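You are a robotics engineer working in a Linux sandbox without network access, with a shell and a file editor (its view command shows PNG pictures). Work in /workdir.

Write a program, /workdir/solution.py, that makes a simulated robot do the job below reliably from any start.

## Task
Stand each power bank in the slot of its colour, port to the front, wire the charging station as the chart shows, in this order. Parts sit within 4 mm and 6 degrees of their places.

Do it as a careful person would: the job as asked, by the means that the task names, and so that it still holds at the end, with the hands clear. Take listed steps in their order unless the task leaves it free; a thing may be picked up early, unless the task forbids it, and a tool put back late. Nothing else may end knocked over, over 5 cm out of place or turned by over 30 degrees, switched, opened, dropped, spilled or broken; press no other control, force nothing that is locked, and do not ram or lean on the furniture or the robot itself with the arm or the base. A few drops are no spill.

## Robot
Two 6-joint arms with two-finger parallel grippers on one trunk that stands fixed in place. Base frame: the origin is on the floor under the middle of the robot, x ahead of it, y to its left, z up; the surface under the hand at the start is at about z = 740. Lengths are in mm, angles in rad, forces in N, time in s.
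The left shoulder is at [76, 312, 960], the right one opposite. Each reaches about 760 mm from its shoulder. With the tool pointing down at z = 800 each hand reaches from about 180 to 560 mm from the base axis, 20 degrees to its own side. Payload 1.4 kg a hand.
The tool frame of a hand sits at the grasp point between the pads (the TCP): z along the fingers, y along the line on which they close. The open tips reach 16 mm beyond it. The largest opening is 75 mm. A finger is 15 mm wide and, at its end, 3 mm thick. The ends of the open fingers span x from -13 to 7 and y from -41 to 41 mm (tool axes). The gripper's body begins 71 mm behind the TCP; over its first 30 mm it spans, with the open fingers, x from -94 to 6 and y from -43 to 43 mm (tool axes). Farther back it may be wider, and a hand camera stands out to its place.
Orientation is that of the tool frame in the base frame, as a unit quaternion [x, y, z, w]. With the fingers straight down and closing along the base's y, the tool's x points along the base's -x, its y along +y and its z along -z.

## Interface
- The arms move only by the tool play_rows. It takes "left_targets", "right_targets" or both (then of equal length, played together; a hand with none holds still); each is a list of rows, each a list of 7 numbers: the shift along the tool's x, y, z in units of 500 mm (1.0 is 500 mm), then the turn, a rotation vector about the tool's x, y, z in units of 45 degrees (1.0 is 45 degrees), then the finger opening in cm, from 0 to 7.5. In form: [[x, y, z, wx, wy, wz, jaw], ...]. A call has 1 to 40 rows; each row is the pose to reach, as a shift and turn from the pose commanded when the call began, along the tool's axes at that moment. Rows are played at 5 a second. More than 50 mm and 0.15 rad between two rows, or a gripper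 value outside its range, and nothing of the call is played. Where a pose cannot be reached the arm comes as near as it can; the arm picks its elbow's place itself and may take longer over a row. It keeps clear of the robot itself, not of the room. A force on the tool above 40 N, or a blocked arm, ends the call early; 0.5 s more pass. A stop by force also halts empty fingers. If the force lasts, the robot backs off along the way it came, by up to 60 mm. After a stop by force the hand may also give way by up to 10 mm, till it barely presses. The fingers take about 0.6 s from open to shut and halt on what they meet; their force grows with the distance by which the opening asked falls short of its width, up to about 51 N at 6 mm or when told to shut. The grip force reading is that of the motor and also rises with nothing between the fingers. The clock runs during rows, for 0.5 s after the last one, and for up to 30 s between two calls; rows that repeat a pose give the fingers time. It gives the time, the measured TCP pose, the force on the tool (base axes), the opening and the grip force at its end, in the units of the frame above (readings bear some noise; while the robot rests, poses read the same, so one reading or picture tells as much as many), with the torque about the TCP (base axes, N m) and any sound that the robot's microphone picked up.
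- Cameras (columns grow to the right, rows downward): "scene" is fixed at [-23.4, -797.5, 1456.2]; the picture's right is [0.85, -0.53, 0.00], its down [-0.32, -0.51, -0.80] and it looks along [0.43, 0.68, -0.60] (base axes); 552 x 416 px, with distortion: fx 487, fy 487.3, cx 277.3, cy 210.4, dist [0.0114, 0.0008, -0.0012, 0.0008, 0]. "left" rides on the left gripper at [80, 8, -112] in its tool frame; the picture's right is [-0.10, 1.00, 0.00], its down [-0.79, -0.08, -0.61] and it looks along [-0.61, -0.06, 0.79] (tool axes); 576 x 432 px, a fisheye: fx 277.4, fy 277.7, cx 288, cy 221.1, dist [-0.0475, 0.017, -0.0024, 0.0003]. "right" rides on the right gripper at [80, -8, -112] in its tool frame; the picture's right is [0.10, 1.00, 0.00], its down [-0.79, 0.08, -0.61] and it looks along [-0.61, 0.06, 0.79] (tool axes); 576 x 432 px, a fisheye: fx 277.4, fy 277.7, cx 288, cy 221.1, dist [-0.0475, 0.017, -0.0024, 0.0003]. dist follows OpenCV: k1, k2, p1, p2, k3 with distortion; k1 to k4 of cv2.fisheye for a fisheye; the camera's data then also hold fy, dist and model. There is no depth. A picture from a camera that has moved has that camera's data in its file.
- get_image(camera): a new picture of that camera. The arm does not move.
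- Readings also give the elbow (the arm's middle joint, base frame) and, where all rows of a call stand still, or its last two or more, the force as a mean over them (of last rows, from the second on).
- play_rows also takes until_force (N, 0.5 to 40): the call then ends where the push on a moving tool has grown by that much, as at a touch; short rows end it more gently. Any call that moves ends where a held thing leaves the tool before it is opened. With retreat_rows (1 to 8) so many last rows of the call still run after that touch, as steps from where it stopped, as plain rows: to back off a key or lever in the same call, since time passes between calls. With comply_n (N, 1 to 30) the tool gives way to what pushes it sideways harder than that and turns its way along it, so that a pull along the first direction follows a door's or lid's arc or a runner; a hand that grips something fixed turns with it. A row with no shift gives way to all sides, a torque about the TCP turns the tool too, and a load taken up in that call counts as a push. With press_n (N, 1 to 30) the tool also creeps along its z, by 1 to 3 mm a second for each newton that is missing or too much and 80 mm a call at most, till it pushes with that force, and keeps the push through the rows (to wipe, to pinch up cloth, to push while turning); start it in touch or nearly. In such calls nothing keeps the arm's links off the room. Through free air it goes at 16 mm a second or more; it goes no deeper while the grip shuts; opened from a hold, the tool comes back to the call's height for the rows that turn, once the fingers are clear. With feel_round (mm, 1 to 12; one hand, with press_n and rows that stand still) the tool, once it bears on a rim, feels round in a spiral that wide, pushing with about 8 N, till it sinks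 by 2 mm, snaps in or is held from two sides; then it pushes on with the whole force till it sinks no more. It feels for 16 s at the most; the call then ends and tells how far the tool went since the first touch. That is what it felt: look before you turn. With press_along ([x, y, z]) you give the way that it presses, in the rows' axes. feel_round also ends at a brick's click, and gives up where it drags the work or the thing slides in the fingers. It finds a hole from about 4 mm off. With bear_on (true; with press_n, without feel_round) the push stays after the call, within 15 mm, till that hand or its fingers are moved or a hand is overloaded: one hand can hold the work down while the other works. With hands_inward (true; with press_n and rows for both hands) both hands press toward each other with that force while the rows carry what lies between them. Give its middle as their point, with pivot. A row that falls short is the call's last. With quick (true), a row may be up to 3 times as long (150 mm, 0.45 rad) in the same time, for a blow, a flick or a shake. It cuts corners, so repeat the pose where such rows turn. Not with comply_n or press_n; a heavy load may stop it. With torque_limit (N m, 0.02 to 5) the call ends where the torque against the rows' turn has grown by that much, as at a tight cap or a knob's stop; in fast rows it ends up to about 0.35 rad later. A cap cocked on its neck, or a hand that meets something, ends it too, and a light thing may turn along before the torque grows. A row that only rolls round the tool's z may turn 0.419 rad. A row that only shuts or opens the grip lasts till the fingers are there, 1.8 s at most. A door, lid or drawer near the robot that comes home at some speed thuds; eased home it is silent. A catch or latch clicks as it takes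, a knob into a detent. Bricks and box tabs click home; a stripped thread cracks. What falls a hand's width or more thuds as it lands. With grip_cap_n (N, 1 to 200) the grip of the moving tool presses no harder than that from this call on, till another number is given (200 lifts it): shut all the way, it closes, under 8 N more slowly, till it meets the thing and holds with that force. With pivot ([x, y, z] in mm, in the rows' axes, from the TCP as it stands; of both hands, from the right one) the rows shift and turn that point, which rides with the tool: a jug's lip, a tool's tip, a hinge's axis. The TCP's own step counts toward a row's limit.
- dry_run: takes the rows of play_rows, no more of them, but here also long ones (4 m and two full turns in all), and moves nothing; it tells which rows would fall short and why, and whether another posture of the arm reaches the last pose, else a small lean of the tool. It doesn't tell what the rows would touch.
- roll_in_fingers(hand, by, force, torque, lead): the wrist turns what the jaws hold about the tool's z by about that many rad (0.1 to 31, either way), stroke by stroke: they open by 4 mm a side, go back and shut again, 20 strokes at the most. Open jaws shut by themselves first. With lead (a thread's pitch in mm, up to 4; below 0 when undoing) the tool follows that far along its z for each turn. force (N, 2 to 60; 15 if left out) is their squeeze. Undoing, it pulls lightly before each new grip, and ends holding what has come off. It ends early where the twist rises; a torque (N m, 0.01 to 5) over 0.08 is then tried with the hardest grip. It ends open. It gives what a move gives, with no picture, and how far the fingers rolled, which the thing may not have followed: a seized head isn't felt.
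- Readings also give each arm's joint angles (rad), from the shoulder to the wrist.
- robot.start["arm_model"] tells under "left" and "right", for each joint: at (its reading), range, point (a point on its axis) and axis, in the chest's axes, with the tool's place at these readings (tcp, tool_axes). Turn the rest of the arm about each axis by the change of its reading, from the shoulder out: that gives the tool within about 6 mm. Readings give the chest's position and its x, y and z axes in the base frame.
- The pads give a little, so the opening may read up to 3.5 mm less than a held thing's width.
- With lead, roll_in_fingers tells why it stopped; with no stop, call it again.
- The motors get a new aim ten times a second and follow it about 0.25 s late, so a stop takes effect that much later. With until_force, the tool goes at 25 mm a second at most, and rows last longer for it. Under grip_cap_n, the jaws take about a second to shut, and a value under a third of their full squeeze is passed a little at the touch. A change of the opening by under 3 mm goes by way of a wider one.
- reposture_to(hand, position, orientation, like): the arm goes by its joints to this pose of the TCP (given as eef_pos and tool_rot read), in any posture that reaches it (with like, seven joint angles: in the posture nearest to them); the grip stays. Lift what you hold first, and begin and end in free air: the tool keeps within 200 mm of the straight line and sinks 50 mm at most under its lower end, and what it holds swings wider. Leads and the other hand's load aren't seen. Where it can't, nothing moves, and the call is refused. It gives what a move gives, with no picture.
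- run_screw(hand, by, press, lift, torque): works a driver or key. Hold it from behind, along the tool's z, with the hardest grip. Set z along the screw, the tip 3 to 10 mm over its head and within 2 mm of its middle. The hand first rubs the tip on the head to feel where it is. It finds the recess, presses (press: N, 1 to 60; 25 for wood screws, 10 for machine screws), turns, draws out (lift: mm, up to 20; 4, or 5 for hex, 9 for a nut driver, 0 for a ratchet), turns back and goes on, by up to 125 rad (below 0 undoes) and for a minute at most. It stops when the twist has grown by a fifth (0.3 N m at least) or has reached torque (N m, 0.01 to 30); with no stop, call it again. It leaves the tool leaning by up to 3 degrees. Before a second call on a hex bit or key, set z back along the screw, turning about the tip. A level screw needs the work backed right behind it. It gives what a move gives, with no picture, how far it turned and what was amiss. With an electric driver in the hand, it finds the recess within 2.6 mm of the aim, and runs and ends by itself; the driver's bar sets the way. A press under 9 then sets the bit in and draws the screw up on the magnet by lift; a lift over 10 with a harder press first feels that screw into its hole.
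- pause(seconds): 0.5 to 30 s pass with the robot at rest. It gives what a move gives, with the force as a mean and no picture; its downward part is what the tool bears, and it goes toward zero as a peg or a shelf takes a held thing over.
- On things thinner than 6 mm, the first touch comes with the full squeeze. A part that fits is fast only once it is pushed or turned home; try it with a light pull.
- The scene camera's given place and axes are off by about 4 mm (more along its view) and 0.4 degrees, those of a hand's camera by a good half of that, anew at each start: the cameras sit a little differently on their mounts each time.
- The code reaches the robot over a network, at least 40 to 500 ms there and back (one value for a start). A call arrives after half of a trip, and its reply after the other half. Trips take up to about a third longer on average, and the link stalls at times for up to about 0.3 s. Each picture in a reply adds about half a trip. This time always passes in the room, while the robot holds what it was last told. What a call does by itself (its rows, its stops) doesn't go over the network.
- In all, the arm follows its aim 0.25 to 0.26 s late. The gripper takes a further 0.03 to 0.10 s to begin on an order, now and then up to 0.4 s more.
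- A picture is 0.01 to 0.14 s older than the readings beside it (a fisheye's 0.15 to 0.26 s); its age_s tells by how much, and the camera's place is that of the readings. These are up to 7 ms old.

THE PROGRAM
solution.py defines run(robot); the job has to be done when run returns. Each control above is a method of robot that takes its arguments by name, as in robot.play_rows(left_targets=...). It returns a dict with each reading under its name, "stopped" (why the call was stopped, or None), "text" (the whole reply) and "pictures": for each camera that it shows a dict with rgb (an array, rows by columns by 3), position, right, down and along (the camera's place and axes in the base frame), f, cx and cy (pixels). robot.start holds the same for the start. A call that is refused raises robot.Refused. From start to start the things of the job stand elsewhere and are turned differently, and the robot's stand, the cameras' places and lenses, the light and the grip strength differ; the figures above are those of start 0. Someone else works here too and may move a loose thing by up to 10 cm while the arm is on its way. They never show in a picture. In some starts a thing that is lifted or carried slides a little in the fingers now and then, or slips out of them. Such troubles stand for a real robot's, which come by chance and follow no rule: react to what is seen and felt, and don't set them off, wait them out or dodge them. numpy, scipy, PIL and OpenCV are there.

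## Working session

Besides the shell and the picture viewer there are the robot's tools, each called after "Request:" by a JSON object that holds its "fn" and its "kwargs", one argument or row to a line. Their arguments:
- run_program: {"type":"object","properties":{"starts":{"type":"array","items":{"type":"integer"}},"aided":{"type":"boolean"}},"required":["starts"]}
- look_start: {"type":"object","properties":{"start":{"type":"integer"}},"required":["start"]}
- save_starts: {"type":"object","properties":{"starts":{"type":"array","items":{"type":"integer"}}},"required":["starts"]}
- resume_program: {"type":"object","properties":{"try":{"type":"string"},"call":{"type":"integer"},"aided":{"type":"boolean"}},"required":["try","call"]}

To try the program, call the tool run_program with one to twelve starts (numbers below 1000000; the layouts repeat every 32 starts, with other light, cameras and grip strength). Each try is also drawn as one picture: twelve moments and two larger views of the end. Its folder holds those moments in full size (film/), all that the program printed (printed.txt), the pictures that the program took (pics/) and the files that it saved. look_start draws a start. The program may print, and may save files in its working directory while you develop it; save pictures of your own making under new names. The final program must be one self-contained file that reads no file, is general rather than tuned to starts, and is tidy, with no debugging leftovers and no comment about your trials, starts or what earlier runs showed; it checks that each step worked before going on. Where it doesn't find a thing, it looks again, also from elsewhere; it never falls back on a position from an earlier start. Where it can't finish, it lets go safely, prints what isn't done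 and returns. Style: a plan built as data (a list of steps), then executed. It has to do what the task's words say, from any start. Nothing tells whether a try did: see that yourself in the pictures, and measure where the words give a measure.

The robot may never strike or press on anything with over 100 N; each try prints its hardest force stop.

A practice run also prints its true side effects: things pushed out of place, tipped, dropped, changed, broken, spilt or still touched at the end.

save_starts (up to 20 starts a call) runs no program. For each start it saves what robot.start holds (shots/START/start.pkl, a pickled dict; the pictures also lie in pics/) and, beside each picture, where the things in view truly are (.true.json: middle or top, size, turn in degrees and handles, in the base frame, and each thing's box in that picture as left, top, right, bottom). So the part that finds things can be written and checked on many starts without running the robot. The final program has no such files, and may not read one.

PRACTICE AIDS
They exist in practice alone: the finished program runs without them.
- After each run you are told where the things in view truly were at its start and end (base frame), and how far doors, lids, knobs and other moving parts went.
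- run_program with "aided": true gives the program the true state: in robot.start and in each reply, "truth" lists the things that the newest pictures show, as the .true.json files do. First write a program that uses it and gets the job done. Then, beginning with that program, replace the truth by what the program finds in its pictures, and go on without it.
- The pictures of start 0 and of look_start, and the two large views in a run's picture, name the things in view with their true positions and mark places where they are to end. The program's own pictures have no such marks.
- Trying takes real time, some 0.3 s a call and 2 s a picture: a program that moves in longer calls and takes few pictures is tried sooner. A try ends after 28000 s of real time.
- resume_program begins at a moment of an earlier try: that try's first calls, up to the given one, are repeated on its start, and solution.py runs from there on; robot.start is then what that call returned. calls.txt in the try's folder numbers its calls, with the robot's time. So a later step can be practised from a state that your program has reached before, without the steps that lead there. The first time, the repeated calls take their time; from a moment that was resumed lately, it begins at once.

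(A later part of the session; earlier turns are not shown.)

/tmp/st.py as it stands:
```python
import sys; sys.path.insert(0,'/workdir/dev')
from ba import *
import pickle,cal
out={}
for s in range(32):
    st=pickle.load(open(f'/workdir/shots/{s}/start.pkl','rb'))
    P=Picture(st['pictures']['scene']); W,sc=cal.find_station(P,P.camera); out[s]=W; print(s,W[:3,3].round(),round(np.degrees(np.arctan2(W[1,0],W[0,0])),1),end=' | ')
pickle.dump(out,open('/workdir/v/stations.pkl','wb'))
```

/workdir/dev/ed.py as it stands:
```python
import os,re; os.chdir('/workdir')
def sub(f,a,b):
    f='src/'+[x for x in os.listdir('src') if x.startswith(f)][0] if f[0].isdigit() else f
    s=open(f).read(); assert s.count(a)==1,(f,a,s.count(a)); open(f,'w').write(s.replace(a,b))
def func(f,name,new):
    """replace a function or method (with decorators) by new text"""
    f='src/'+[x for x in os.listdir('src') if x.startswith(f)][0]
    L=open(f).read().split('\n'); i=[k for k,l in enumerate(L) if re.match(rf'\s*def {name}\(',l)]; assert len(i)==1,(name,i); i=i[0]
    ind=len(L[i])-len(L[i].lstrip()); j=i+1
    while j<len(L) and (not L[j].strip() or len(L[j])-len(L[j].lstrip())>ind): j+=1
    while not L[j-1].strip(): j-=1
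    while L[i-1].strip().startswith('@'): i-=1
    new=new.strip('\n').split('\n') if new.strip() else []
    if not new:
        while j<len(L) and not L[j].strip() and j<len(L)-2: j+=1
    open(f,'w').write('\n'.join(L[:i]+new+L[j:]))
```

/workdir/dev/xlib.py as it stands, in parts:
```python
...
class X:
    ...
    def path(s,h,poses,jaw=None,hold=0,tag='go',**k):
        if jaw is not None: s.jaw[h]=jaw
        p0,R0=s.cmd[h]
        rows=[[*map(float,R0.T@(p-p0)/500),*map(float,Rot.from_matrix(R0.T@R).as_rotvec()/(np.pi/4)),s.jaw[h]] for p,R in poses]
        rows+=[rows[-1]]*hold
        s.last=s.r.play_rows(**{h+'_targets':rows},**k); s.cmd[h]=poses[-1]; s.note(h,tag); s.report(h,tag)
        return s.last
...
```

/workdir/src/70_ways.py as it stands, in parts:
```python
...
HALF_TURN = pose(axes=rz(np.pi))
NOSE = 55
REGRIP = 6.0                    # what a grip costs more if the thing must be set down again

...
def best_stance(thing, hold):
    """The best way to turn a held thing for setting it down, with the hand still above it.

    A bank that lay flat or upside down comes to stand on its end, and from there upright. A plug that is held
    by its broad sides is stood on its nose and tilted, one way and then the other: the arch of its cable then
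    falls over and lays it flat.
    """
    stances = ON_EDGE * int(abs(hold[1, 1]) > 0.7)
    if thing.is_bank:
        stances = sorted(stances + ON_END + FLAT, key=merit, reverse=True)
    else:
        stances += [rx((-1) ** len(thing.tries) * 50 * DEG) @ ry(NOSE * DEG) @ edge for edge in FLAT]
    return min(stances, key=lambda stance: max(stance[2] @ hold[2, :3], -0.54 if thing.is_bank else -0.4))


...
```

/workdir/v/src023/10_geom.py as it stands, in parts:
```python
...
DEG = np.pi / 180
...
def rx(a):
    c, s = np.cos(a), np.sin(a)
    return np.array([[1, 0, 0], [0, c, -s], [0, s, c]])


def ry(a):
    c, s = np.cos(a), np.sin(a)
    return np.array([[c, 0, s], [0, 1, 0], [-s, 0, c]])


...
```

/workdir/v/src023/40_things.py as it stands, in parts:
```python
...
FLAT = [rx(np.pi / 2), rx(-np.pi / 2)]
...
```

```bash
cd /workdir && cat src/85_hands.py
```

```text
# ---------------------------------------------------------------- taking up, carrying and setting down

HOVER = 45.0
HOOKS = [65, 45, 90, 28, 110]   # how far behind a plug its cable may be hooked
BANK_HOOKS = [-4, 2, 8]         # how far above its middle a bank may be hooked
OPEN_LINE = -110.0              # at this x, before the station, a hand has the most room
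NEAREST = 320.0                 # nothing is set down nearer to the robot
SLACK_SPAN = 140.0              # between ports as near as this a lead has the slack for a loop
HANGING = 345.0                 # a lead hangs clear of the table from a plug that is held so high
LAYING = [(0, 295), (70, 275), (140, 230), (195, 165), (230, 95), (245, 50)]        # distance gone, height
RESTING_PLACES = grid(np.arange(-170, 200, 22), np.arange(-520, 521, 22), np.arange(-180, 180, 15) * DEG)


def hover(tool):
    return shifted(tool, HOVER * unit(unit(UP - tool[2, 1] * tool[:3, 1]) - tool[:3, 2]))


def behind(thing, axes, hook, step):
    """The pose of the shut fingers from which this step takes them into a bank, or into a plug's cable."""
    frame, size = upright(thing)
    if thing.is_bank:
        point = frame[:3, 3] - (np.abs(unit(step) @ frame[:3, :3]) @ size / 2 + 16) * unit(step) + hook * UP
    else:
        back, across, _ = rz(heading(frame)).T
        point = apply(frame, (0, 0, -size[2] / 2)) - hook * back - 16 / abs(unit(step) @ across) * unit(step)
    return fingers_on(point, axes, 0)


def tries_here(thing):
    return sum(np.linalg.norm(place - thing.pose[:3, 3]) < 20 for place in thing.tries)


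def tool_yaw(tool):
    return np.arctan2(-tool[0, 1], tool[1, 1])


class Handler(Workplace):
    """Gets a bank or a plug into a hand, held so that it can go home."""

    def __init__(self, robot):
        super().__init__(robot)
        self.tangled = set()            # the inks of leads that have fallen

    # ---- which grips lead home

    def tool_at_home(self, arm, thing, hold, leeway=0.0):
        """The tool's pose with the thing at home (a plug: either way up), if the hand can be there."""
        home = self.home(thing)
        for T in (home, home @ pose(axes=rx(np.pi)))[:1 if thing.is_bank else 2]:
            tool = T @ inv(hold)
            start = lifted(tool, 48) if thing.is_bank else shifted(tool, -45 * T[:3, 0])
            end = shifted(tool, (9 - 6 * leeway) * T[:3, 0])
            lean = np.arctan2(tool[:3, 2] @ home[:3, 0], -tool[2, 2]) / DEG
            along = apply(inv(home) @ tool, FINGERTIP)[0]
            fits = -20 < lean < 45 if thing.is_bank else \
                24 - 3 * leeway < lean < 42 + 5.5 * leeway and -13 < along < 4 + leeway + min(lean - 33, 4) / 2
            if fits and abs(tool[2, 1]) < 0.1 \
                    and all(arm.joints_for(one, (2 - leeway) * DEG) is not None for one in (start, end)):
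                return tool
        return None

    def trend(self, plug, x, y):
        """The heading that its cable gives a plug which is drawn to this place before the station."""
        if not self.partner(plug).placed:
            behind = self.local(apply(plug.pose, (-110, 0, 0)))
            return np.arctan2(y - behind[1], x - behind[0])
        anchor = self.port_y(self.partner(plug).port)
        chord = np.arctan2(y - anchor, x + 20) % (2 * np.pi)
        return chord + np.sign(anchor - self.port_y(plug.port)) * 50 * DEG      # the lead bows toward the port

    def turn_home(self, thing, T):
        """How far a thing at T must turn to go home. A plug must not put a loop into a lead that has no slack."""
        local = inv(self.station) @ T
        if thing.is_bank or not self.partner(thing).placed:
            return -heading(local)
        span = self.port_y(thing.port) - self.port_y(self.partner(thing).port)
        if abs(span) < SLACK_SPAN:
            return -heading(local)
        trend = self.trend(thing, *local[:2, 3])
        return 2 * np.pi * (span < 0) - trend - wrap(heading(local) - trend)

    def choose_grip(self, thing, T=None, most=np.inf):
        """The best (cost, arm, grip) for a thing, if it lay at T."""
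        T = thing.pose if T is None else T
        frame, size = upright(thing, T)
        room, best = self.room(thing), (most, None, None)
        if not thing.is_bank and self.partner(thing).pose is not None:
            room.add(self.partner(thing).pose, self.partner(thing).shape.boxes[:1] + [[3], [-3]])
        unwound, fallen = abs(self.turn_home(thing, T)) <= np.pi, has_fallen(thing, T)
        for rank, arm in enumerate(self.nearest_arms((frame[:3, 3] + self.home(thing)[:3, 3]) / 2)):
            for grip in bank_grips(fallen, *size) if thing.is_bank else plug_grips(slant(frame), *size):
                cost, tool = grip.cost + 0.5 * rank, frame @ grip.tool
                if cost >= best[0]:
                    break
                q = arm.joints_for(tool, 2 * DEG)
                if q is None:
                    continue
                cost += max(0, 50 - q[2] / DEG) / 15            # a stretched arm aims badly
                hold = squared(inv(tool) @ T)
                if fallen:
                    cost += REGRIP * (merit(best_stance(thing, hold)) <= merit(T))
                else:
                    cost += REGRIP * (not unwound or self.tool_at_home(arm, thing, hold) is None)
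                if cost >= best[0] or arm.joints_for(hover(tool)) is None:
                    continue
                balls = hand_balls(grip.opening)
                gap = min(room.clearance(tool, np.r_[balls, hand_balls(size[1])]), room.clearance(hover(tool), balls))
                cost += max(0, 8 - gap) / 2
                if gap > 2 and over_table(tool, balls[balls[:, 3] > 0]) > 8 and cost < best[0]:
                    best = cost, arm, grip
        return best

    # ---- taking up

    def fetch(self, things):
        """Gets one of these things, by choice the first, into a hand, so that it can go home. Returns the arm."""
        for _ in range(9):
            thing = self.single_out(things)
            if thing.is_bank and not thing.port_seen and not has_fallen(thing):
                self.look_for_port(thing)
            thing.tries.append(thing.pose[:3, 3])
            if self.choose_grip(thing)[1] is None or tries_here(thing) % 3 == 0:
                self.rake(thing)
                continue
            arm = self.take(thing)
            if arm is not None:
                if abs(excess(thing, arm.hold, arm.opening)) < (2.5 if thing.is_bank else 0.8) \
                        and abs(self.turn_home(thing, thing.pose)) <= np.pi \
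                        and self.tool_at_home(arm, thing, arm.hold, 0.5) is not None:
                    return arm
                self.set_down(arm)
        raise Trouble(f"no good grip on the {things[0]}")

    def single_out(self, things):
        """Looks for these things, each time from another side, and returns the one that is best to take."""
        def drawback(one):
            return self.choose_grip(one)[0] + 8 * (one.port != things[0].port) + 3 * tries_here(one), one.pose[0, 3]

        turn = (0, 30, -30)[sum(len(thing.tries) for thing in things) % 3]
        seen = self.find(things, turn)
        for thing in things:
            if thing not in seen and drawback(min(seen, key=drawback))[0] > 2.5:
                place = self.place_of(seen[0] if self.place_of(thing) is None else thing)
                seen += self.spot_at(place, things, 270, turn + 30)
        return min(seen, key=drawback)

    def take(self, thing):
        """Picks up a thing that has just been seen. Returns the arm, or None if that failed."""
        for again in range(4):
            _, arm, grip = self.choose_grip(thing)
            if arm is None:
                return None
            before = upright(thing)[0]
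            self.go(arm, hover(before @ grip.tool), jaw=grip.opening)
            if not self.see_again(self.look(arm), thing):
                return None
            frame = upright(thing)[0]
            change = offset(before, frame) / (1 + again / 2)
            if np.linalg.norm(change[:3]) < 10 and np.linalg.norm(change[3:]) < 12 * DEG \
                    and arm.joints_for(frame @ grip.tool) is not None:
                return arm if self.close_on(arm, thing, grip) else None
        return None

    def see_again(self, view, thing):
        """Finds a thing anew from close by, as this hand's camera has it."""
        into, fits = adjoint(inv(thing.pose) @ upright(thing)[0]), []
        expected = inv(view.camera) @ thing.pose
        for height in (1, 4)[view.station is None:]:
            doubt = into @ spread((4, 4, height), (height if thing.is_bank else 3, height + 1, 5)) @ into.T
            for seen in (expected, best_swing(view.picture, thing.shape, expected, 25)):
                fits.append(fit_shape(view.picture, thing.shape, seen, doubt,
                                      (10, 7, 4, 2, 2)[not thing.is_bank:], expected))
        fit = max(fits, key=lambda one: min(one.share, 0.88))
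        if fit.share < 0.62 or fit.found < 15:
            return thing in self.spot(view, [thing])
        fit.pose = view.camera @ fit.pose
        if not thing.is_bank and fit.share < 0.9:
            rolled = fit_plug(view, [thing.kind], thing.ink, fit.pose)[1]
            fit = rolled if rolled.share > fit.share + 0.08 else fit
        thing.pose = self.facing(view, thing, levelled(thing, fit.pose))
        return True

    def close_on(self, arm, thing, grip):
        """Goes down round a thing, shuts the fingers, and lifts it a little. Tells if that worked."""
        frame, thing.silhouettes = upright(thing)[0], []
        tool = goal = frame @ grip.tool
        way = unit(tool[:3, 3] - hover(tool)[:3, 3])
        allowed = 8 if thing.is_bank else 5.5, grip.spare - 1, 6
        for _ in range(3):
            arm.stroke(goal, way, 30, 0 if thing.is_bank else 2.5 + abs(slant(frame)) / 15)
            miss = apply(arm.tool, FINGERTIP) - apply(tool, FINGERTIP)
            if (np.abs(miss @ frame[:3, :3]) < allowed).all():
                arm.grip(0, 1)
                hold = gripped(thing, inv(arm.tool) @ thing.pose, arm.opening)
                if -1.7 < excess(thing, hold, arm.opening) < 2.5:
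                    arm.held, arm.hold, thing.placed = thing, hold, False
                    arm.slide(lifted(arm.tool, 12) if thing.is_bank else hover(tool), 8, free=False, rest=0)
                    return True
                arm.grip(grip.opening, 1)
                break
            corrected = shifted(goal, -0.5 * np.clip(miss, -4, 4) * [1, 1, 0])
            goal = goal if arm.joints_for(corrected) is None else corrected
        arm.slide(hover(tool), free=False)
        return False

    def see_held(self, arm, view):
        """Measures how the thing lies in the fingers."""
        thing, picture = arm.held, view.picture
        if arm.opening < thing.size.min() - 4:
            raise Trouble(f"the {thing} slipped out")
        if not thing.is_bank:
            picture = copy.copy(picture)
            picture.clear = np.ones_like(picture.clear)
        shape = thing.shape if thing.is_bank else plug_ends(thing.kind, thing.ink, True)
        across = np.abs(arm.hold[1, :3]).round()
        for slack in (1, 3, 6):
            doubt = spread(np.where(across, 0.25, slack * np.array([3, 1, 1])), np.where(across, 4 * slack, 0.3))
            fit = fit_shape(picture, shape, inv(arm.mount) @ arm.hold, doubt, (5 * slack, 3 * slack, 4, 3, 2, 2))
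            if fit.share > (0.55 if thing.is_bank else 0.7) and fit.found > 10:
                arm.hold = arm.mount @ fit.pose
                return True
        return False

    def rake(self, thing):
        """Hooks the shut fingers behind a thing that can't be gripped, and draws it into the open."""
        arm, axes, hook, step = self.way_to_rake(thing)
        self.go(arm, hover(behind(thing, axes, hook, step)), jaw=0)
        view = self.look(arm)
        if not thing.is_bank:
            self.see_again(view, thing)
        tool = behind(thing, axes, hook, step)
        self.lose(thing, thing.pose[:3, 3] + (0.9 if thing.is_bank else 0.6) * step)
        arm.stroke(tool, unit(tool[:3, 3] - hover(tool)[:3, 3]), 30, 0 if thing.is_bank else 2)
        arm.rub(shifted(tool, step), 0 if thing.is_bank else 2)
        arm.slide(hover(shifted(tool, step - 10 * unit(step))), free=False, rest=0)

    def rake_steps(self, thing):
        """The steps by which a thing may be raked, the best first."""
        room = self.room(thing)
        wanted = (OPEN_LINE - self.local(thing.pose[:3, 3])[0]) * self.station[:3, 0]
        most = 170 if thing.is_bank else 70 if self.partner(thing).placed else 140
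        length = np.clip(np.linalg.norm(wanted), 60, most)

        def drawback(way):
            if thing.is_bank:
                gaps = [room.clearance(shifted(thing.pose, gone * way), thing_balls(thing))
                        for gone in np.linspace(10, length, 10)]
                return -np.minimum(gaps, 0).mean() / 4 - way @ unit(wanted)
            nose = apply(thing.pose, (15, 0, 0)) + 0.9 * length * way
            crowding = max(0, 45 - room.clearance(pose(nose), np.zeros((1, 4)))) / 60
            return crowding - way @ unit(wanted) + 0.3 * abs(way @ thing.pose[:3, 0])

        turns = heading(self.station) + np.arange(0, 360, 20) * DEG if thing.is_bank else \
            heading(thing.pose) + grid([-90, 90], [0, -20, 20, -40, 40]).sum(1) * DEG
        ways = sorted([rz(turn)[:, 0] for turn in turns], key=drawback)
        return [part * length * way for way in ways[:5] for part in (1, 0.6)]

    def way_to_rake(self, thing):
        """The arm, the tool's axes, the place to hook and the step for raking a thing."""
        place, balls, before, after = thing.pose[:3, 3], hand_balls(0), self.room(), self.room(thing)
        hooks = BANK_HOOKS if thing.is_bank else np.roll(HOOKS, -((len(thing.tries) - 1) % 3))
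        stances = sorted(grid([20, 35, 45, 0, -20], [0, -25, 25, -50, 50], [0, -45, 45, -80, 80]),
                         key=lambda stance: abs(stance[0] - 20) + abs(stance[1]) + abs(stance[2]))
        for step, hook in itertools.product(self.rake_steps(thing), hooks):
            for arm, (lean, yaw, spin) in itertools.product(self.nearest_arms(place), stances):
                axes = tool_axes(bearing(arm, place) + yaw * DEG, lean * DEG) @ rz(spin * DEG)
                tool = behind(thing, axes, hook, step)
                poses = [shifted(tool, gone * step) for gone in np.linspace(0, 1, 8)]
                poses += [hover(poses[0]), hover(poses[-1])]
                if unit(step) @ axes[:, 2] < 0.1 and all(arm.joints_for(T, 3 * DEG) is not None for T in poses) \
                        and min(before.clearance(T, balls) for T in (tool, hover(tool))) > 3 \
                        and all(after.clearance(T, balls) > 5 for T in poses):
                    return arm, axes, hook, step
        raise Trouble(f"no way to get at the {thing}")

    # ---- carrying

    def carry(self, arm, tool):
        """Takes the held plug to a pose, and its lead's loose end to the side of that end's port.

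        The end is drawn along if it lies on that side already; else the lead is lifted and laid down.
        """
        plug, other, goal = arm.held, self.partner(arm.held), (tool @ arm.hold)[:3, 3]
        if not other.placed:
            side = 1 if self.port_y(other.port) - self.port_y(plug.port) > SLACK_SPAN else -1
            end = self.trailing(arm, goal)
            if end is None or plug.ink in self.tangled or side * (self.local(end)[1] - self.port_y(plug.port)) < 60 \
                    or side * (self.place_of(other) - plug.pose[:3, 3]) @ rz(heading(plug.pose))[:, 1] < 0:
                end = self.lay(arm, tool, side)
            self.lose(other, end)
        self.go(arm, tool)

    def is_crowded(self, x, y):
        """Tells if a place before the station is under the bow of a wired lead."""
        bows = [[self.port_y(plug.port) for plug in lead] for lead in self.leads.values()
                if all(plug.placed for plug in lead)]
        return np.any([np.hypot((y - (a + b) / 2) / (abs(a - b) / 2 + 30), x / 175) < 1 for a, b in bows], 0)

    def trailing(self, arm, goal):
        """Where the loose end comes to lie if the held plug is drawn to `goal`; None if that won't do."""
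        end, room = self.place_of(self.partner(arm.held)), self.room()
        if end is None:
            return None
        for point in np.linspace((arm.tool @ arm.hold)[:3, 3], goal, 12)[1:] * [1, 1, 0] + end[2] * UP:
            span = np.linalg.norm(end - point)
            end = point + (end - point) * min(1, LEAD_SPAN / span)
            cable = np.linspace(point, end, 12)[:1 if span < LEAD_SPAN else 11]
            if room.clearance(np.eye(4), np.c_[cable, np.full(len(cable), 5)]) < 0:
                return None
        return None if self.is_crowded(*self.local(end)[:2]) else end

    def lay(self, arm, tool, side):
        """Lifts a lead till it hangs, and lays it out from one side to this pose. Returns where its end lands."""
        plug, room, balls = arm.held, self.room(), self.balls(arm)
        goal = self.local((tool @ arm.hold)[:3, 3])
        landing = apply(self.station, (-130, goal[1] + side * LAYING[-1][0], 0))
        along = -side * self.station[:3, 1]
        turn = wrap(np.arctan2(along[1], along[0]) - heading(tool @ arm.hold))
        postures = []
        for distance, height in [(0, HANGING)] + LAYING:
            for part in (1, 0.85, 0.7, 0.55, 0.4, 0):
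                axes = rz(part * turn) @ tool[:3, :3]
                q = leant(arm, pose(landing + distance * along + height * UP - axes @ arm.hold[:3, 3], axes))
                if q is not None and room.clearance(arm.tool_at(q), balls) > 12 \
                        and over_table(arm.tool_at(q), balls) > 15:
                    postures.append(q)
                    break
        if len(postures) < 3:
            raise Trouble(f"no room to lay out the lead of the {plug}")
        self.move(arm, postures[0], height=HANGING + 30, rest=5)
        arm.follow(swing(postures, 25), rest=0)
        self.tangled.discard(plug.ink)
        return landing

    # ---- setting down

    def rate_places(self, arm):
        """A first cost for each resting place: by the way there and home, and by how the cable would lie."""
        thing, (x, y, turn) = arm.held, RESTING_PLACES.T

        def distance(point):
            return np.hypot(*(RESTING_PLACES[:, :2] - self.local(point)[:2]).T)

        left = self.turn_home(thing, thing.pose) - wrap(turn + heading(self.station) - heading(thing.pose))
        anchored = not thing.is_bank and self.partner(thing).placed
        costs = distance(self.home(thing)[:3, 3] - 110 * self.station[:3, 0]) / 4 \
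            + distance(apply(arm.tool, arm.hold[:3, 3])) / 8 + np.abs(left if anchored else wrap(left)) / DEG / 2
        if thing.is_bank:
            return costs
        kink = np.maximum(0, np.abs(wrap(turn - self.trend(thing, x, y))) / DEG - 35)
        return costs + 2 * kink + 150 * self.is_crowded(x, y) + sum(60 * (distance(one) < 45) for one in thing.tries)

    def resting_place(self, arm):
        """The tool's pose for setting the held thing down where it can be gripped better."""
        thing, room, balls = arm.held, self.room(), self.balls(arm)
        anchor = None if thing.is_bank or not self.partner(thing).placed else self.partner(thing).pose
        stance = best_stance(thing, arm.hold)
        extent, hold = np.abs(stance) @ thing.size, arm.hold @ pose(axes=stance.T)
        tilted = 0.1 < abs(stance[2, 2]) < 0.9
        half = np.maximum(extent, thing.size) / 2 + (10, 14, 0)
        footprint = grid(np.arange(-half[0], half[0] + 1, 4), np.arange(-half[1], half[1] + 1, 4), [0])
        costs, needed, best = self.rate_places(arm), self.turn_home(thing, thing.pose), (np.inf, None)
        for i in np.argsort(costs):
            if costs[i] > best[0]:
                break
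            T = self.station @ pose((*RESTING_PLACES[i, :2], extent[2] / 2 + 8 * tilted), rz(RESTING_PLACES[i, 2]))
            if anchor is not None and apart(T @ pose((-30, 0, 0)), anchor @ pose((-30, 0, 0))) > 0.9 * LEAD_SPAN:
                continue
            tool = T @ inv(hold)
            if T[0, 3] < NEAREST or arm.joints_for(tool, 2 * DEG) is None:
                continue
            cost = costs[i] + (0 if self.is_bare(apply(T, footprint)) else 600 if thing.is_bank else 150)
            turned = tool_yaw(tool) - tool_yaw(arm.tool)
            if cost > best[0] or (anchor is not None and abs(self.turn_home(thing, T) + turned - needed) > np.pi):
                continue
            tool = lifted(tool, max(0.0, -over_table(tool, balls)))
            if arm.joints_for(hover(tool)) is None or room.clearance(tool, balls) < 12:
                continue
            if not thing.is_bank and anchor is None and self.trailing(arm, T[:3, 3]) is None:
                cost += 200
            if cost < best[0] and self.choose_grip(thing, T if tilted else T @ pose(axes=stance), 1.1)[1] is None:
                cost += 200 if thing.is_bank else 60
            best = min(best, (cost, tool), key=lambda pair: pair[0])
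        if best[1] is None:
            raise Trouble(f"no room to set the {thing} down")
        return best[1]

    def set_down(self, arm):
        thing, tool, hold = arm.held, self.resting_place(arm), arm.hold
        if thing.is_bank:
            self.go(arm, lifted(tool, 12))
            self.see_held(arm, self.look(arm))
            if arm.joints_for(tool @ hold @ inv(arm.hold)) is not None:
                tool = tool @ hold @ inv(arm.hold)
        else:
            if not self.partner(thing).placed:
                end = self.trailing(arm, (tool @ hold)[:3, 3])
                self.lose(self.partner(thing), tool[:3, 3] if end is None else end)
            self.go(arm, lifted(tool, 25))
        arm.slide(lifted(tool, -2), 4, free=False)
        self.release(arm, hover(tool))

    def release(self, arm, away):
        """Lets go where the hand is, and withdraws."""
        thing = arm.held
        thing.pose = arm.tool @ arm.hold
        arm.play([arm.joints], 1)
        arm.held = None
        arm.grip(arm.opening + 13, 1)
        arm.slide(away, 7, free=False, rest=0)
```

```bash
cd /workdir && cat src/90_skills.py src/99_plan.py; sed -n 100,130p v/src023/70_ways.py
```

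```text
# ---------------------------------------------------------------- standing banks and pushing plugs home

NOSE_DOWN = 5 * DEG             # a bank that is tilted so clears the lip of its slot
PLUG_PLAY = {"large": (1.0, 0.85), "small": (1.0, 0.8), "round": (0.65, 0.65)}      # in the port: across, up
AIMS = grid(np.arange(-4, 4.1, 0.25), np.arange(-5, 5.1, 0.25))                     # round the mouth: across, up
TOUCH_SAG = np.array([0.0, 1.0])        # a plug that presses on a face reads so much too low
LARGEST_GAP = 1.7


class Worker(Handler):
    """Stands banks in their slots, pushes plugs into ports, and checks both."""

    inspected = False

    # ---- banks

    def stand(self, bank):
        """Stands a bank in its slot: between the walls, back to the end, then down."""
        arm = self.fetch([bank])

        def tool_at(*place):
            return self.slot(bank) @ pose(place, ry(-NOSE_DOWN)) @ inv(arm.hold)

        def height():
            return apply(inv(self.slot(bank)), apply(arm.tool, arm.hold[:3, 3]))[2]

        for across in (0, 0, -1.5, 1.5, -3, 3):
            self.go(arm, tool_at(-55, 0, 52))
            self.see_held(arm, self.look(arm))
            arm.slide(tool_at(-7, across, 48), 10)
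            self.look(arm)
            arm.stroke(tool_at(-7, across, 26), -UP, 22, 11)
            if height() < 19.5:
                break
        else:
            raise Trouble(f"the {bank} doesn't go into its slot")
        for back in (2, 6, 10):
            arm.slide(tool_at(back, 0, 14), 3, free=False, rest=1)
            arm.slide(tool_at(back - 1, 0, -4), 3, free=False)
            if height() < 4:
                break
        self.release(arm, lifted(arm.tool, 45))
        if not self.check_bank(arm, bank):
            raise Trouble(f"the {bank} doesn't stand right")

    def check_bank(self, arm, bank):
        """Checks by its port that a bank is down in its slot, the right way round."""
        for yaw in (0, 20, -20):
            port = apply(self.slot(bank), BANK_PORT)
            self.go(arm, viewpoint(port, heading(self.station) + yaw * DEG, 35 * DEG, 215), jaw=WIDE_OPEN)
            if self.see_port(self.look(arm), bank):
                bank.placed = True
                return True
        bank.placed = bank.port_seen = False
        return False

    def see_port(self, view, bank):
        """Tells if a bank's port is where it belongs, and measures how far to the side it is."""
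        plainness, across, up = spot_port(view, bank.ink, self.slot(bank)) or (0, 0, 0)
        seen = plainness > 1.5 * PLAIN_PORT and abs(across) < 3.5 and -4 < up < 1
        if seen:
            bank.pose = self.slot(bank) @ pose((0, across, 0))
        return seen

    # ---- plugs

    def connect(self, plugs):
        """Pushes one of these plugs home in its port."""
        arm = self.fetch(plugs)
        self.push_in(arm)
        self.leave_plug(arm)

    def leave_plug(self, arm):
        plug = arm.held
        plug.placed = True
        try:
            self.release(arm, shifted(lifted(arm.tool, 32), -16 * self.station[:3, 0]))
        finally:
            plug.pose = self.home(plug)

    def tip_place(self, arm):
        """Where the tip of the held plug is, from the mouth of its port: in, across and up."""
        plug = arm.held
        tip = apply(arm.tool @ arm.hold, [plug.size[0] / 2 + PLUGS[plug.kind][1][0], 0, 0])
        return apply(inv(self.mouth(plug.port)), tip)

    def shows_well(self, arm, tool):
        """Tells if the hand can be at this pose, with nothing of the held plug's colour behind that plug."""
        plug = arm.held
        alike = Room([(self.station, STATION.boxes[STATION.box_inks == INKS.index(plug.ink)])]
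                     + [(bank.pose, bank.shape.boxes) for bank in self.banks.values() if bank.ink == plug.ink])
        nose = apply(tool @ arm.hold, (plug.size[0] / 2, 0, 0))
        ray = nose + np.outer(np.arange(0, 200, 6), unit(nose - apply(tool, EYE)))
        return arm.joints_for(tool, DEG) is not None and self.room().clearance(tool, self.balls(arm)) > 8 \
            and alike.clearance(np.eye(4), np.c_[ray, 0 * ray[:, 0]][ray[:, 2] > TABLE]) > 8

    def push_in(self, arm):
        """Feels for the port with light touches, and pushes the held plug home."""
        plug = arm.held
        tip = PLUGS[plug.kind][1][0]

        def tool_at(depth, across=0.0, up=0.0, dip=0):
            tool, mouth = self.tool_at_home(arm, plug, arm.hold, 1.5), self.mouth(plug.port)
            if tool is None:
                raise Trouble(f"the {plug} has slid in the fingers")
            return mouth @ pose((depth, across, up), ry(dip * DEG)) @ pose((-tip, 0, 0)) @ inv(mouth) @ tool

        starts = [(depth, across, 10, dip) for dip in (22, 12, 0) for across in (0, -30, 30)
                  for depth in (-90, -75, -60)]
        start = next((one for one in starts if self.shows_well(arm, tool_at(*one))), (-45, 0, 10, 0))
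        chance = (1 + ((AIMS / [0.8, 1.2]) ** 2).sum(1) / 4) ** -3.0
        nearness = np.exp(-0.5 * ((AIMS[:, None] - AIMS) ** 2).sum(2) / 0.9 ** 2)
        self.carry(arm, tool_at(*start))
        for _ in range(3):
            measured = self.see_held(arm, self.look(arm))
            arm.slide(tool_at(-22), 9, rest=3)
            self.look(arm)
            drift = np.zeros(2)
            self.link.heard("snap")
            for touches in range(6 if measured else 3):
                aim, axes = AIMS[(nearness @ chance).argmax()], self.mouth(plug.port)[:3, :3]
                arm.stroke(tool_at(0, *(aim - drift)), axes[:, 0], 18, 5)
                depth = self.tip_place(arm)[0]
                if depth < -11:
                    break
                if not touches:         # the face tells how far off the plug is along the camera's line of sight
                    arm.hold = inv(arm.tool) @ shifted(arm.tool @ arm.hold, axes @ [-1, 0, 0.35] * (depth + 0.4))
                touch = self.tip_place(arm)[1:] + TOUCH_SAG
                if (np.abs(touch - aim) < 4).all() and self.drive_home(arm) or self.link.heard("snap"):
                    return
                drift += np.clip(np.abs(touch - aim) / 6, 0.3, 0.7) * (touch - aim)
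                chance *= 1 - 0.85 * np.exp(-(((AIMS - touch) / PLUG_PLAY[plug.kind]) ** 2).sum(1) ** 2)
            arm.slide(tool_at(-20), 5, rest=0, free=False)
            arm.slide(tool_at(*start), rest=3)
            if not measured:
                break
        raise Trouble(f"the {plug} doesn't find its port")

    def drive_home(self, arm):
        """Shoves a plug that has met something, and harder if it has entered. Tells if it snapped home."""
        mouth, before = self.mouth(arm.held.port), self.tip_place(arm)
        for force in (20, 26, 32):
            if self.link.heard("snap"):
                return True
            tip = self.tip_place(arm)
            if force > 20 and (tip[0] < 1.5 or np.linalg.norm((tip - before)[1:]) > 5):
                return False
            arm.shove(force * mouth[:3, 0], mouth[:3, 3])
        return self.link.heard("snap")

    def see_gap(self, view, plug):
        """How far a plug stands out of its port; None if that doesn't show, and infinity if it is gone."""
        seat, shape = self.home(plug), plug_ends(plug.kind, plug.ink, False)
        pixels = view.pixels(apply(seat, grid([-12, -10, -8], [-2, 0, 2], [0])))
        if not view.picture.shows(pixels).all():
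            return None
        if view.picture.nearest(view.masks[plug.ink], pixels).mean() < 0.3:
            return np.inf
        fit = max((view.fit(shape, seat @ pose((-gap, 0, 0)), spread((3, 1, 0.4), (3, 1, 2)), (4, 3, 2, 2))
                   for gap in (0, 4, 8)), key=lambda one: min(one.share, 0.8))
        return -offset(seat, fit.pose)[0] if fit.share > 0.65 else None

    def press_home(self, plug):
        """Takes hold of a plug that has crept out of its port, and pushes it back in."""
        grip = plug_grips(0, *plug.size)[0]
        for arm in self.nearest_arms(plug.pose[:3, 3]):
            if all(arm.joints_for(T, DEG) is not None for T in (plug.pose @ grip.tool, hover(plug.pose @ grip.tool))):
                self.go(arm, hover(plug.pose @ grip.tool), jaw=grip.opening)
                self.look(arm)
                tool = plug.pose @ grip.tool
                arm.stroke(tool, unit(tool[:3, 3] - hover(tool)[:3, 3]), 30, 0)
                arm.grip(0, 1)
                arm.held, arm.hold = plug, inv(arm.tool) @ plug.pose
                self.link.heard("snap")
                self.drive_home(arm)
                self.leave_plug(arm)
                return

    def check_plugs(self):
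        """Looks at each plug that was pushed home, and sees to those that aren't. Tells if all were."""
        plugs = [thing for thing in self.standing() if not thing.is_bank]
        view, sound = None, True
        for plug in sorted(plugs, key=lambda one: -self.port_y(one.port)):
            y, gap = self.port_y(plug.port), None
            if view is not None and abs(self.local(view.camera[:3, 3])[1] - y) < 70:
                gap = self.see_gap(view, plug)
            for aside, yaw in ((-35, 0), (0, 30), (0, -30)):
                if gap is None or gap > LARGEST_GAP:
                    view = self.look_at(apply(self.station, (-26, y + aside, PORT_HEIGHT)), 200, yaw, plugs, True)
                    gap = gap if view is None else self.see_gap(view, plug)
            if gap == np.inf:
                plug.placed = False
                self.lose(plug, apply(self.home(plug), (-60, 0, 0)))
            elif gap is None or gap > LARGEST_GAP:
                plug.pose = self.home(plug) @ pose((-(gap or 0), 0, 0))
                self.press_home(plug)
            sound &= gap is not None and gap <= LARGEST_GAP
        return sound

    # ---- after trouble

    def recover(self):
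        """Leaves the hands empty and clear of the table."""
        for arm in self.arms.values():
            thing = arm.held
            if thing is not None:
                with contextlib.suppress(Trouble):
                    arm.grip(0, 2)
            if thing is not None and arm.opening > thing.size.min() - 4:
                try:
                    away = 45 * UP if thing.is_bank else -30 * self.station[:3, 0]
                    if self.room().clearance(arm.tool, self.balls(arm)) < 10:
                        arm.slide(shifted(arm.tool, away), 6, free=False)
                    thing.pose = arm.tool @ arm.hold
                    self.set_down(arm)
                except Trouble as trouble:
                    print(f"The {thing} is let go where it is: {trouble}.")
            if arm.held is not None:
                thing.placed = False
                self.lose(thing, arm.tool[:3, 3])
                if not thing.is_bank:
                    self.tangled.add(thing.ink)
                arm.held = None
                with contextlib.suppress(Trouble):
                    arm.grip(arm.opening + 15, 1)


# ---------------------------------------------------------------- the job

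@dataclass
class Survey:
    """Find the station, the chart and the loose things."""

    def is_done(self, worker):
        return worker.surveyed

    def do(self, worker):
        worker.survey()


@dataclass
class Stand:
    """Stand the bank of this colour in its slot."""
    ink: str

    def is_done(self, worker):
        return worker.banks[self.ink].placed

    def do(self, worker):
        worker.stand(worker.banks[self.ink])


@dataclass
class Wire:
    """Push both plugs of the lead of this colour home. Its ends are (kind of plug, port)."""
    ink: str
    ends: list

    def is_done(self, worker):
        return all(plug.placed for plug in worker.leads[self.ink])

    def do(self, worker):
        lead = worker.leads[self.ink]
        free = [(kind, port) for kind, port in self.ends if not any(p.placed and p.port == port for p in lead)]
        loose = [plug for plug in lead if not plug.placed]
        for plug in loose:
            plug.port = next(port for kind, port in free if kind == plug.kind)
        worker.connect(sorted(loose, key=lambda plug: plug.port != free[0][1]))


@dataclass
class Inspect:
    """See that all plugs are still fully home; push back or wire again those that aren't."""
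    wiring: list

    def is_done(self, worker):
        return worker.inspected

    def do(self, worker):
        worker.inspected = worker.check_plugs()
        if not all([carry_out(worker, step) for step in self.wiring]) or not worker.inspected:
            raise Trouble("not all plugs were home")


# A lead's first end is that for the farther port, so that the other trails to the side of its own.
WIRING = [Wire("red", [("large", "hub 1"), ("small", "red bank")]),
          Wire("green", [("small", "green bank"), ("large", "hub 2")]),
          Wire("blue", [("large", "hub 3"), ("small", "blue bank")]),
          Wire("yellow", [("large", "hub DOCK"), ("small", "dock")]),
          Wire("dark", [("round", "hub IN"), ("round", "supply")])]
PLAN = [Survey(), Stand("blue"), Stand("red"), Stand("green"), *WIRING, Inspect(WIRING)]
TRIES = 8


def carry_out(worker, step):
    """Works at a step till it is done, or has gone wrong too often. Tells if it is done."""
    troubles = 0
    while not step.is_done(worker) and troubles < TRIES:
        try:
            step.do(worker)
        except Trouble as trouble:
            print(f"Trouble: {trouble}.")
            troubles += 1
            worker.recover()
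    return step.is_done(worker)


def run(robot):
    worker = Worker(robot)
    for step in PLAN:
        if not carry_out(worker, step):
            break
    worker.park()
    for thing in worker.things():
        if not thing.placed:
            print(f"Not done: the {thing} is not in its place.")
    if not worker.inspected:
        print("Not done: the plugs weren't all seen to be fully home.")
def best_stance(thing, hold):
    """The best way to turn a held thing for setting it down, with the hand still above it.

    A bank that lay flat or upside down comes to stand on its end, and from there upright. A plug that is held
    by its broad sides is tilted, one way and then the other, so that it drops flat.
    """
    stances = ON_EDGE * int(abs(hold[1, 1]) > 0.7)
    if thing.is_bank:
        stances = sorted(stances + ON_END + FLAT, key=merit, reverse=True)
    else:
        stances += [rx(roll * DEG) for roll in (-40, 40, -140, 140)[::(-1) ** len(thing.tries)]]
    return min(stances, key=lambda stance: max(stance[2] @ hold[2, :3], -0.54 if thing.is_bank else -0.4))


def levelled(thing, T, eye=None):
    """A pose made level if it nearly is; and moved along the line of sight from `eye` to rest on the table."""
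    frame, size = upright(thing, T)
    above, place = frame[2, 3] - TABLE - size[2] / 2, frame[:3, 3]
    if frame[2, 2] < np.cos((9 if above < 4 else 5) * DEG):
        return T
    if eye is not None and above < 4:
        place = place - (place - eye) * above / (place - eye)[2]
    return pose(place, rz(heading(frame))) @ inv(frame) @ T


def squared(hold):
    """How a thing lies in the hand once the pads have shut on it, if it lay at `hold` before."""
    k = 1 + np.abs(hold[1, 1:3]).argmax()
    turn = Rotation.align_vectors([[0, np.sign(hold[1, k]), 0]], [hold[:3, k]])[0].as_matrix()
    return pose(hold[:3, 3] * [1, 0, 1], turn @ hold[:3, :3])
```

```bash
cd /workdir && python3 - <<'E'
import sys
sys.path.insert(0,'/workdir/dev')
from ed import *
sub('70',"NOSE = 55\n","")
sub('70',"""    by its broad sides is stood on its nose and tilted, one way and then the other: the arch of its cable then
    falls over and lays it flat.
""","""    by its broad sides is tilted, one way and then the other, so that it drops flat.
""")
sub('70',"stances += [rx((-1) ** len(thing.tries) * 50 * DEG) @ ry(NOSE * DEG) @ edge for edge in FLAT]","stances += [rx(roll * DEG) for roll in (-40, 40, -140, 140)[::(-1) ** len(thing.tries)]]")
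E
ls runs; cat dev/st.py; python3 dev/st.py 21 22 23 | cut -c1-220; cat dev/x23.py; cat dev/snap.py
```

```text
003_start4
004_start0
005_start0
006_start1
006_start10
006_start18
006_start6
007_start0
008_start0
009_start0
010_start0
011_start0
012_start0
013_start0
014_start0
015_start0
015_start13
016_start0
016_start13
016_start2
016_start8
017_start13
017_start8
018_start13
018_start16
019_start33
019_start36
019_start39
019_start42
020_start36
020_start37
020_start39
020_start51
020_start55
020_start60
021_start1
021_start10
021_start3
021_start5
021_start6
021_start9
022_start36
022_start37
022_start4
022_start51
022_start55
022_start60
023_start19
023_start37
023_start4
023_start51
023_start55
023_start7
024_start19
import sys,glob,re
# per lead: first plug, lay?, where the second was first found, regrips
for d in sorted(sum([glob.glob(f'/workdir/runs/{int(r):03d}_start*') for r in sys.argv[1:]],[])):
    try: L=open(d+'/log.txt').read().split('\n')
    except: continue
    segs=[];cur=None
    for l in L:
        if '===' in l:
            cur=dict(head=l.split('===')[1].strip(),lines=[]); segs.append(cur)
        elif cur: cur['lines'].append(l)
    by={}
    for s in segs:
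        if s['head'].startswith('connect'): by.setdefault(s['head'].split()[1],[]).append(s)
    for ink,ss in by.items():
        first=[];second=[];done=0;kind=''
        for s in ss:
            for l in s['lines']:
                (first if not done else second).append(l)
                if 'AFTER True' in l: done+=1
        def cnt(ls): return ''.join('R' if ' rest ' in l else 'K' if ' rake ' in l else 'L' if ' lay ' in l else 'T' if 'TROUBLE' in l else 'N' if 'NO GRIP' in l else '.' if 'TOUCH' in l else '' for l in ls)
        k=[l for l in first if 'TOUCH' in l]; k=k[-1].split('TOUCH')[1].split('[')[0].strip() if k else ''
        f=[l for l in second if ' found ' in l]
        f=re.sub(r'\s+',' ',f[0].split('plug')[1].split('|')[0]).replace('p0.0 ','').replace('p-0.0 ','').replace('r-0.0','').replace('r0.0','') if f else ''
        f=re.sub(r'\.\d','',f)
        o=[l.split('shut')[1].strip() for l in second if ' shut ' in l]
        print(f"{d.split('/')[-1].replace('_start',' '):7s} {ink:6s} {k:17s} {cnt(first):8s} | {f:40s} {cnt(second)[:16]:16s} {' '.join(o[:4])}")
022 36  red    large hub 1       .        |  [-91 258 3] h61  293 turn -61           .                11.8
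022 36  green  small green bank  RR.      |  [-159 -74 3] h-92  258 turn 92          .                14.7
022 36  blue   large hub 3       KL.      |  [-150 229 3] h84  265 turn -85          TR.              11.8 11.8 11.8
022 36  yellow large hub DOCK    .        |  [-107 -131. 4] h-89  288 turn 89        .                11.8
022 36  black  round hub IN      L.       |  [-159 -295 5] h-86  268 turn 86         R.               9.6 9.6
022 37  red    large hub 1       .        |  [-59 244. 4] h44  272 turn -45          .                11.8
022 37  green  small green bank  .        |  [-147 52 4] h-73  295 turn 74           .                14.7
022 37  blue   large hub 3       L.       |  [-159 225. 4] h86  269 turn -86         .                11.8
022 37  yellow large hub DOCK    .        |  [ -87 -177 6] h-64 r90 282 turn 65      RRTRTTKKR....... 8.0 8.2 8.2 8.0
022 37  black  round hub IN      RL.      |  [-158 -352 6. ] h-100  262 turn 101     R.               9.9 9.9
022 4   red    large hub 1       .        |  [-89 256 3. ] h60  297 turn -60         .                11.6
022 4   green  small green bank  RR.      |  [-153 -76 3] h-92  290 turn 92          .......          14.6
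022 4   blue   small blue bank   KL.      |  [-182 -65 3] h-94  262 turn 94          .                14.8
022 4   yellow large hub DOCK    .        |  [-104 -125 3] h-89  289 turn 90         ..               11.8
022 4   black  round hub IN      L.       |  [-159 -294 4] h-87  267 turn 88         .                9.8
022 51  red    large hub 1       ...      |  [-95. 262 4] h63  285 turn -63          .                11.8
022 51  green  small green bank  R........ |  [-149 -64 3] h-104  250 turn 105        ..               14.9
022 51  blue   large hub 3       L.       |  [-174 223 2] h92  262 turn -92          .                11.8
022 51  yellow small dock        .        |  [ -31 -265 2] h-17  270 turn 17         .                14.9
022 51  black  round hub IN      L.       |  [-135 -297 2] h-78  270 turn 79         ..               9.9
022 55  red    large hub 1       .        |  [-110 255 4] h65  304 turn -65          .                11.7
022 55  green  small green bank  .        |  [-154 69 5] h-74  289 turn 75           .                14.8
022 55  blue   large hub 3       L.       |  [-124 233 5] h62  288 turn -62          .                11.7
022 55  yellow large hub DOCK    .        |  [-120 -149 7] h-94 r90 285 turn 94      R............... 11.7 13.5 7.8 8.1
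022 55  black  round hub IN      KRL.     |  [-165 -350 7] h-100  266 turn 100       .                9.9
022 60  red    large hub 1       .        |  [-103 195 4] h54  291 turn -54          .                11.8
022 60  green  small green bank  R.       |  [-93 14. 4] h-62  268 turn 62           .                14.8
022 60  blue   large hub 3       KRL.     |  [-137 248 4] h75  271 turn -75          .                11.8
022 60  yellow large hub DOCK    ..       |  [-128 -120 4. ] h-103  299 turn 104     .                11.8
022 60  black  round hub IN      TL.      |  [-156 -292 5] h-86  276 turn 87         .                9.6
023 19  red    large hub 1       .        |  [-93 264 4] h60  281 turn -61           .                11.9
023 19  green  large hub 2       RL..TRTRRRRL. |  [-151 307 3] h68  262 turn -69          RRRR.            14.4 7.9 7.9 7.9
023 19  blue   large hub 3       L...     |  [-157 227 3] h87  262 turn -88          .                11.9
023 19  yellow small dock        ...      |  [ -31 -263 2] h-17  276 turn 17         .                14.8
023 19  black  round hub IN      LTRL..   |  [-154 -354. 2] h-96  261 turn 96        .                10.1
023 37  red    large hub 1       .        |  [-59 244 4] h44  272 turn -45           .                11.8
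023 37  green  small green bank  .        |  [-155 95 4] h-75  316 turn 76           .                14.7
023 37  blue   large hub 3       L.       |  [-164 222 4] h89  266 turn -89          .                11.8
023 37  yellow small dock        T..      |  [ -34 -262 4] h-18  274 turn 18         .                14.7
023 37  black  round hub IN      RRL..    |  [-165 -350 5] h-102  260 turn 102       .                9.9
023 4   red    large hub 1       .        |  [-91 259 3] h61  296 turn -61           .                11.8
023 4   green  small green bank  RRL.     |  [-192 -40 3] h-102  254 turn 102        .                14.8
023 4   blue   large hub 3       KL.      |  [-159 228 3] h86  265 turn -87          .                11.6
023 4   yellow large hub DOCK    L.       |  [-124 -320. 3] h-86  282 turn 87        ..               11.6
023 4   black  round hub IN      L.       |  [-160 -293 4] h-88  266 turn 89         .                9.6
023 51  red    large hub 1       ....     |  [-94 263 4] h63  283 turn -63           .                11.8
023 51  green  large hub 2       RLTRRRRRRRRRRTRNL.... |  [-187 245 2] h46  251 turn -47          RRRTRRRRRRRRRTRR 14.3 14.3 13.9 14.3
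023 55  red    large hub 1       .        |  [-110 257 4] h65  302 turn -65          .                11.7
023 55  green  small green bank  .        |  [-151 31 5] h-70  275 turn 70           .                14.8
023 55  blue   large hub 3       LTRL..   |  [-146 231 5] h81  280 turn -81          .                11.7
023 55  yellow large hub DOCK    L.       |  [-157 -315 6. ] h-100  266 turn 101     .                11.7
023 55  black  round hub IN      KL..     |  [-157 -351 7] h-100  267 turn 101       .                9.9
023 7   red    large hub 1       .        |  [-45 187 3] h24  277 turn -25           .                11.7
023 7   green  small green bank  ..       |  [-117 17 3] h-67  281 turn 67           .                14.7
023 7   blue   large hub 3       KL.      |  [-141 233 3] h77  277 turn -77          ...              11.7
023 7   yellow large hub DOCK    L....    |  [-135 -319 3] h-93  275 turn 93         .                11.7
023 7   black  round hub IN      L.       |  [-109 -322. 4] h-110  286 turn 110      .                9.9
def _run(robot):
    w=restore(robot); w.active=w.arms['left']
    carry_out(w,WIRING[1])
# snap.py RUN N : state of the program just before call N+1 -> v/snap.pkl
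from replay import *
import io,contextlib
def snapshot(a,n):
    m=prog(rdir(a)+'/solution.py'); ws=[]; oi=m.Workplace.__init__
    def init(s,*a): oi(s,*a); ws.append(s)
    m.Workplace.__init__=init; r=Replay(a,n)
    try:
        with contextlib.redirect_stdout(io.StringIO()): m._run(r)
    except Done: pass
    w=ws[0]; T=w.things(); ix=lambda t:None if t is None else T.index(t)
    return dict(b=(w.bearings.state,w.bearings.covariance),active=w.active and w.active.hand,bare=w.bare,chart=w.chart,tangled=w.tangled,last_places={ix(t):p for t,p in w.last_places.items()},
      arms={h:{**{k:v for k,v in a.__dict__.items() if k in('aim','jaw','learnt','mount','hold')},'held':ix(a.held)} for h,a in w.arms.items()},
      things=[{k:v for k,v in t.__dict__.items() if k not in('shape',)} for t in T],last=[x[2] for x in r.R[:n+1] if isinstance(x[2],dict) and 'left_eef_pos' in x[2]][-1])
if __name__=='__main__': pickle.dump(snapshot(sys.argv[1],int(sys.argv[2])),open('/workdir/v/snap.pkl','wb'))
```

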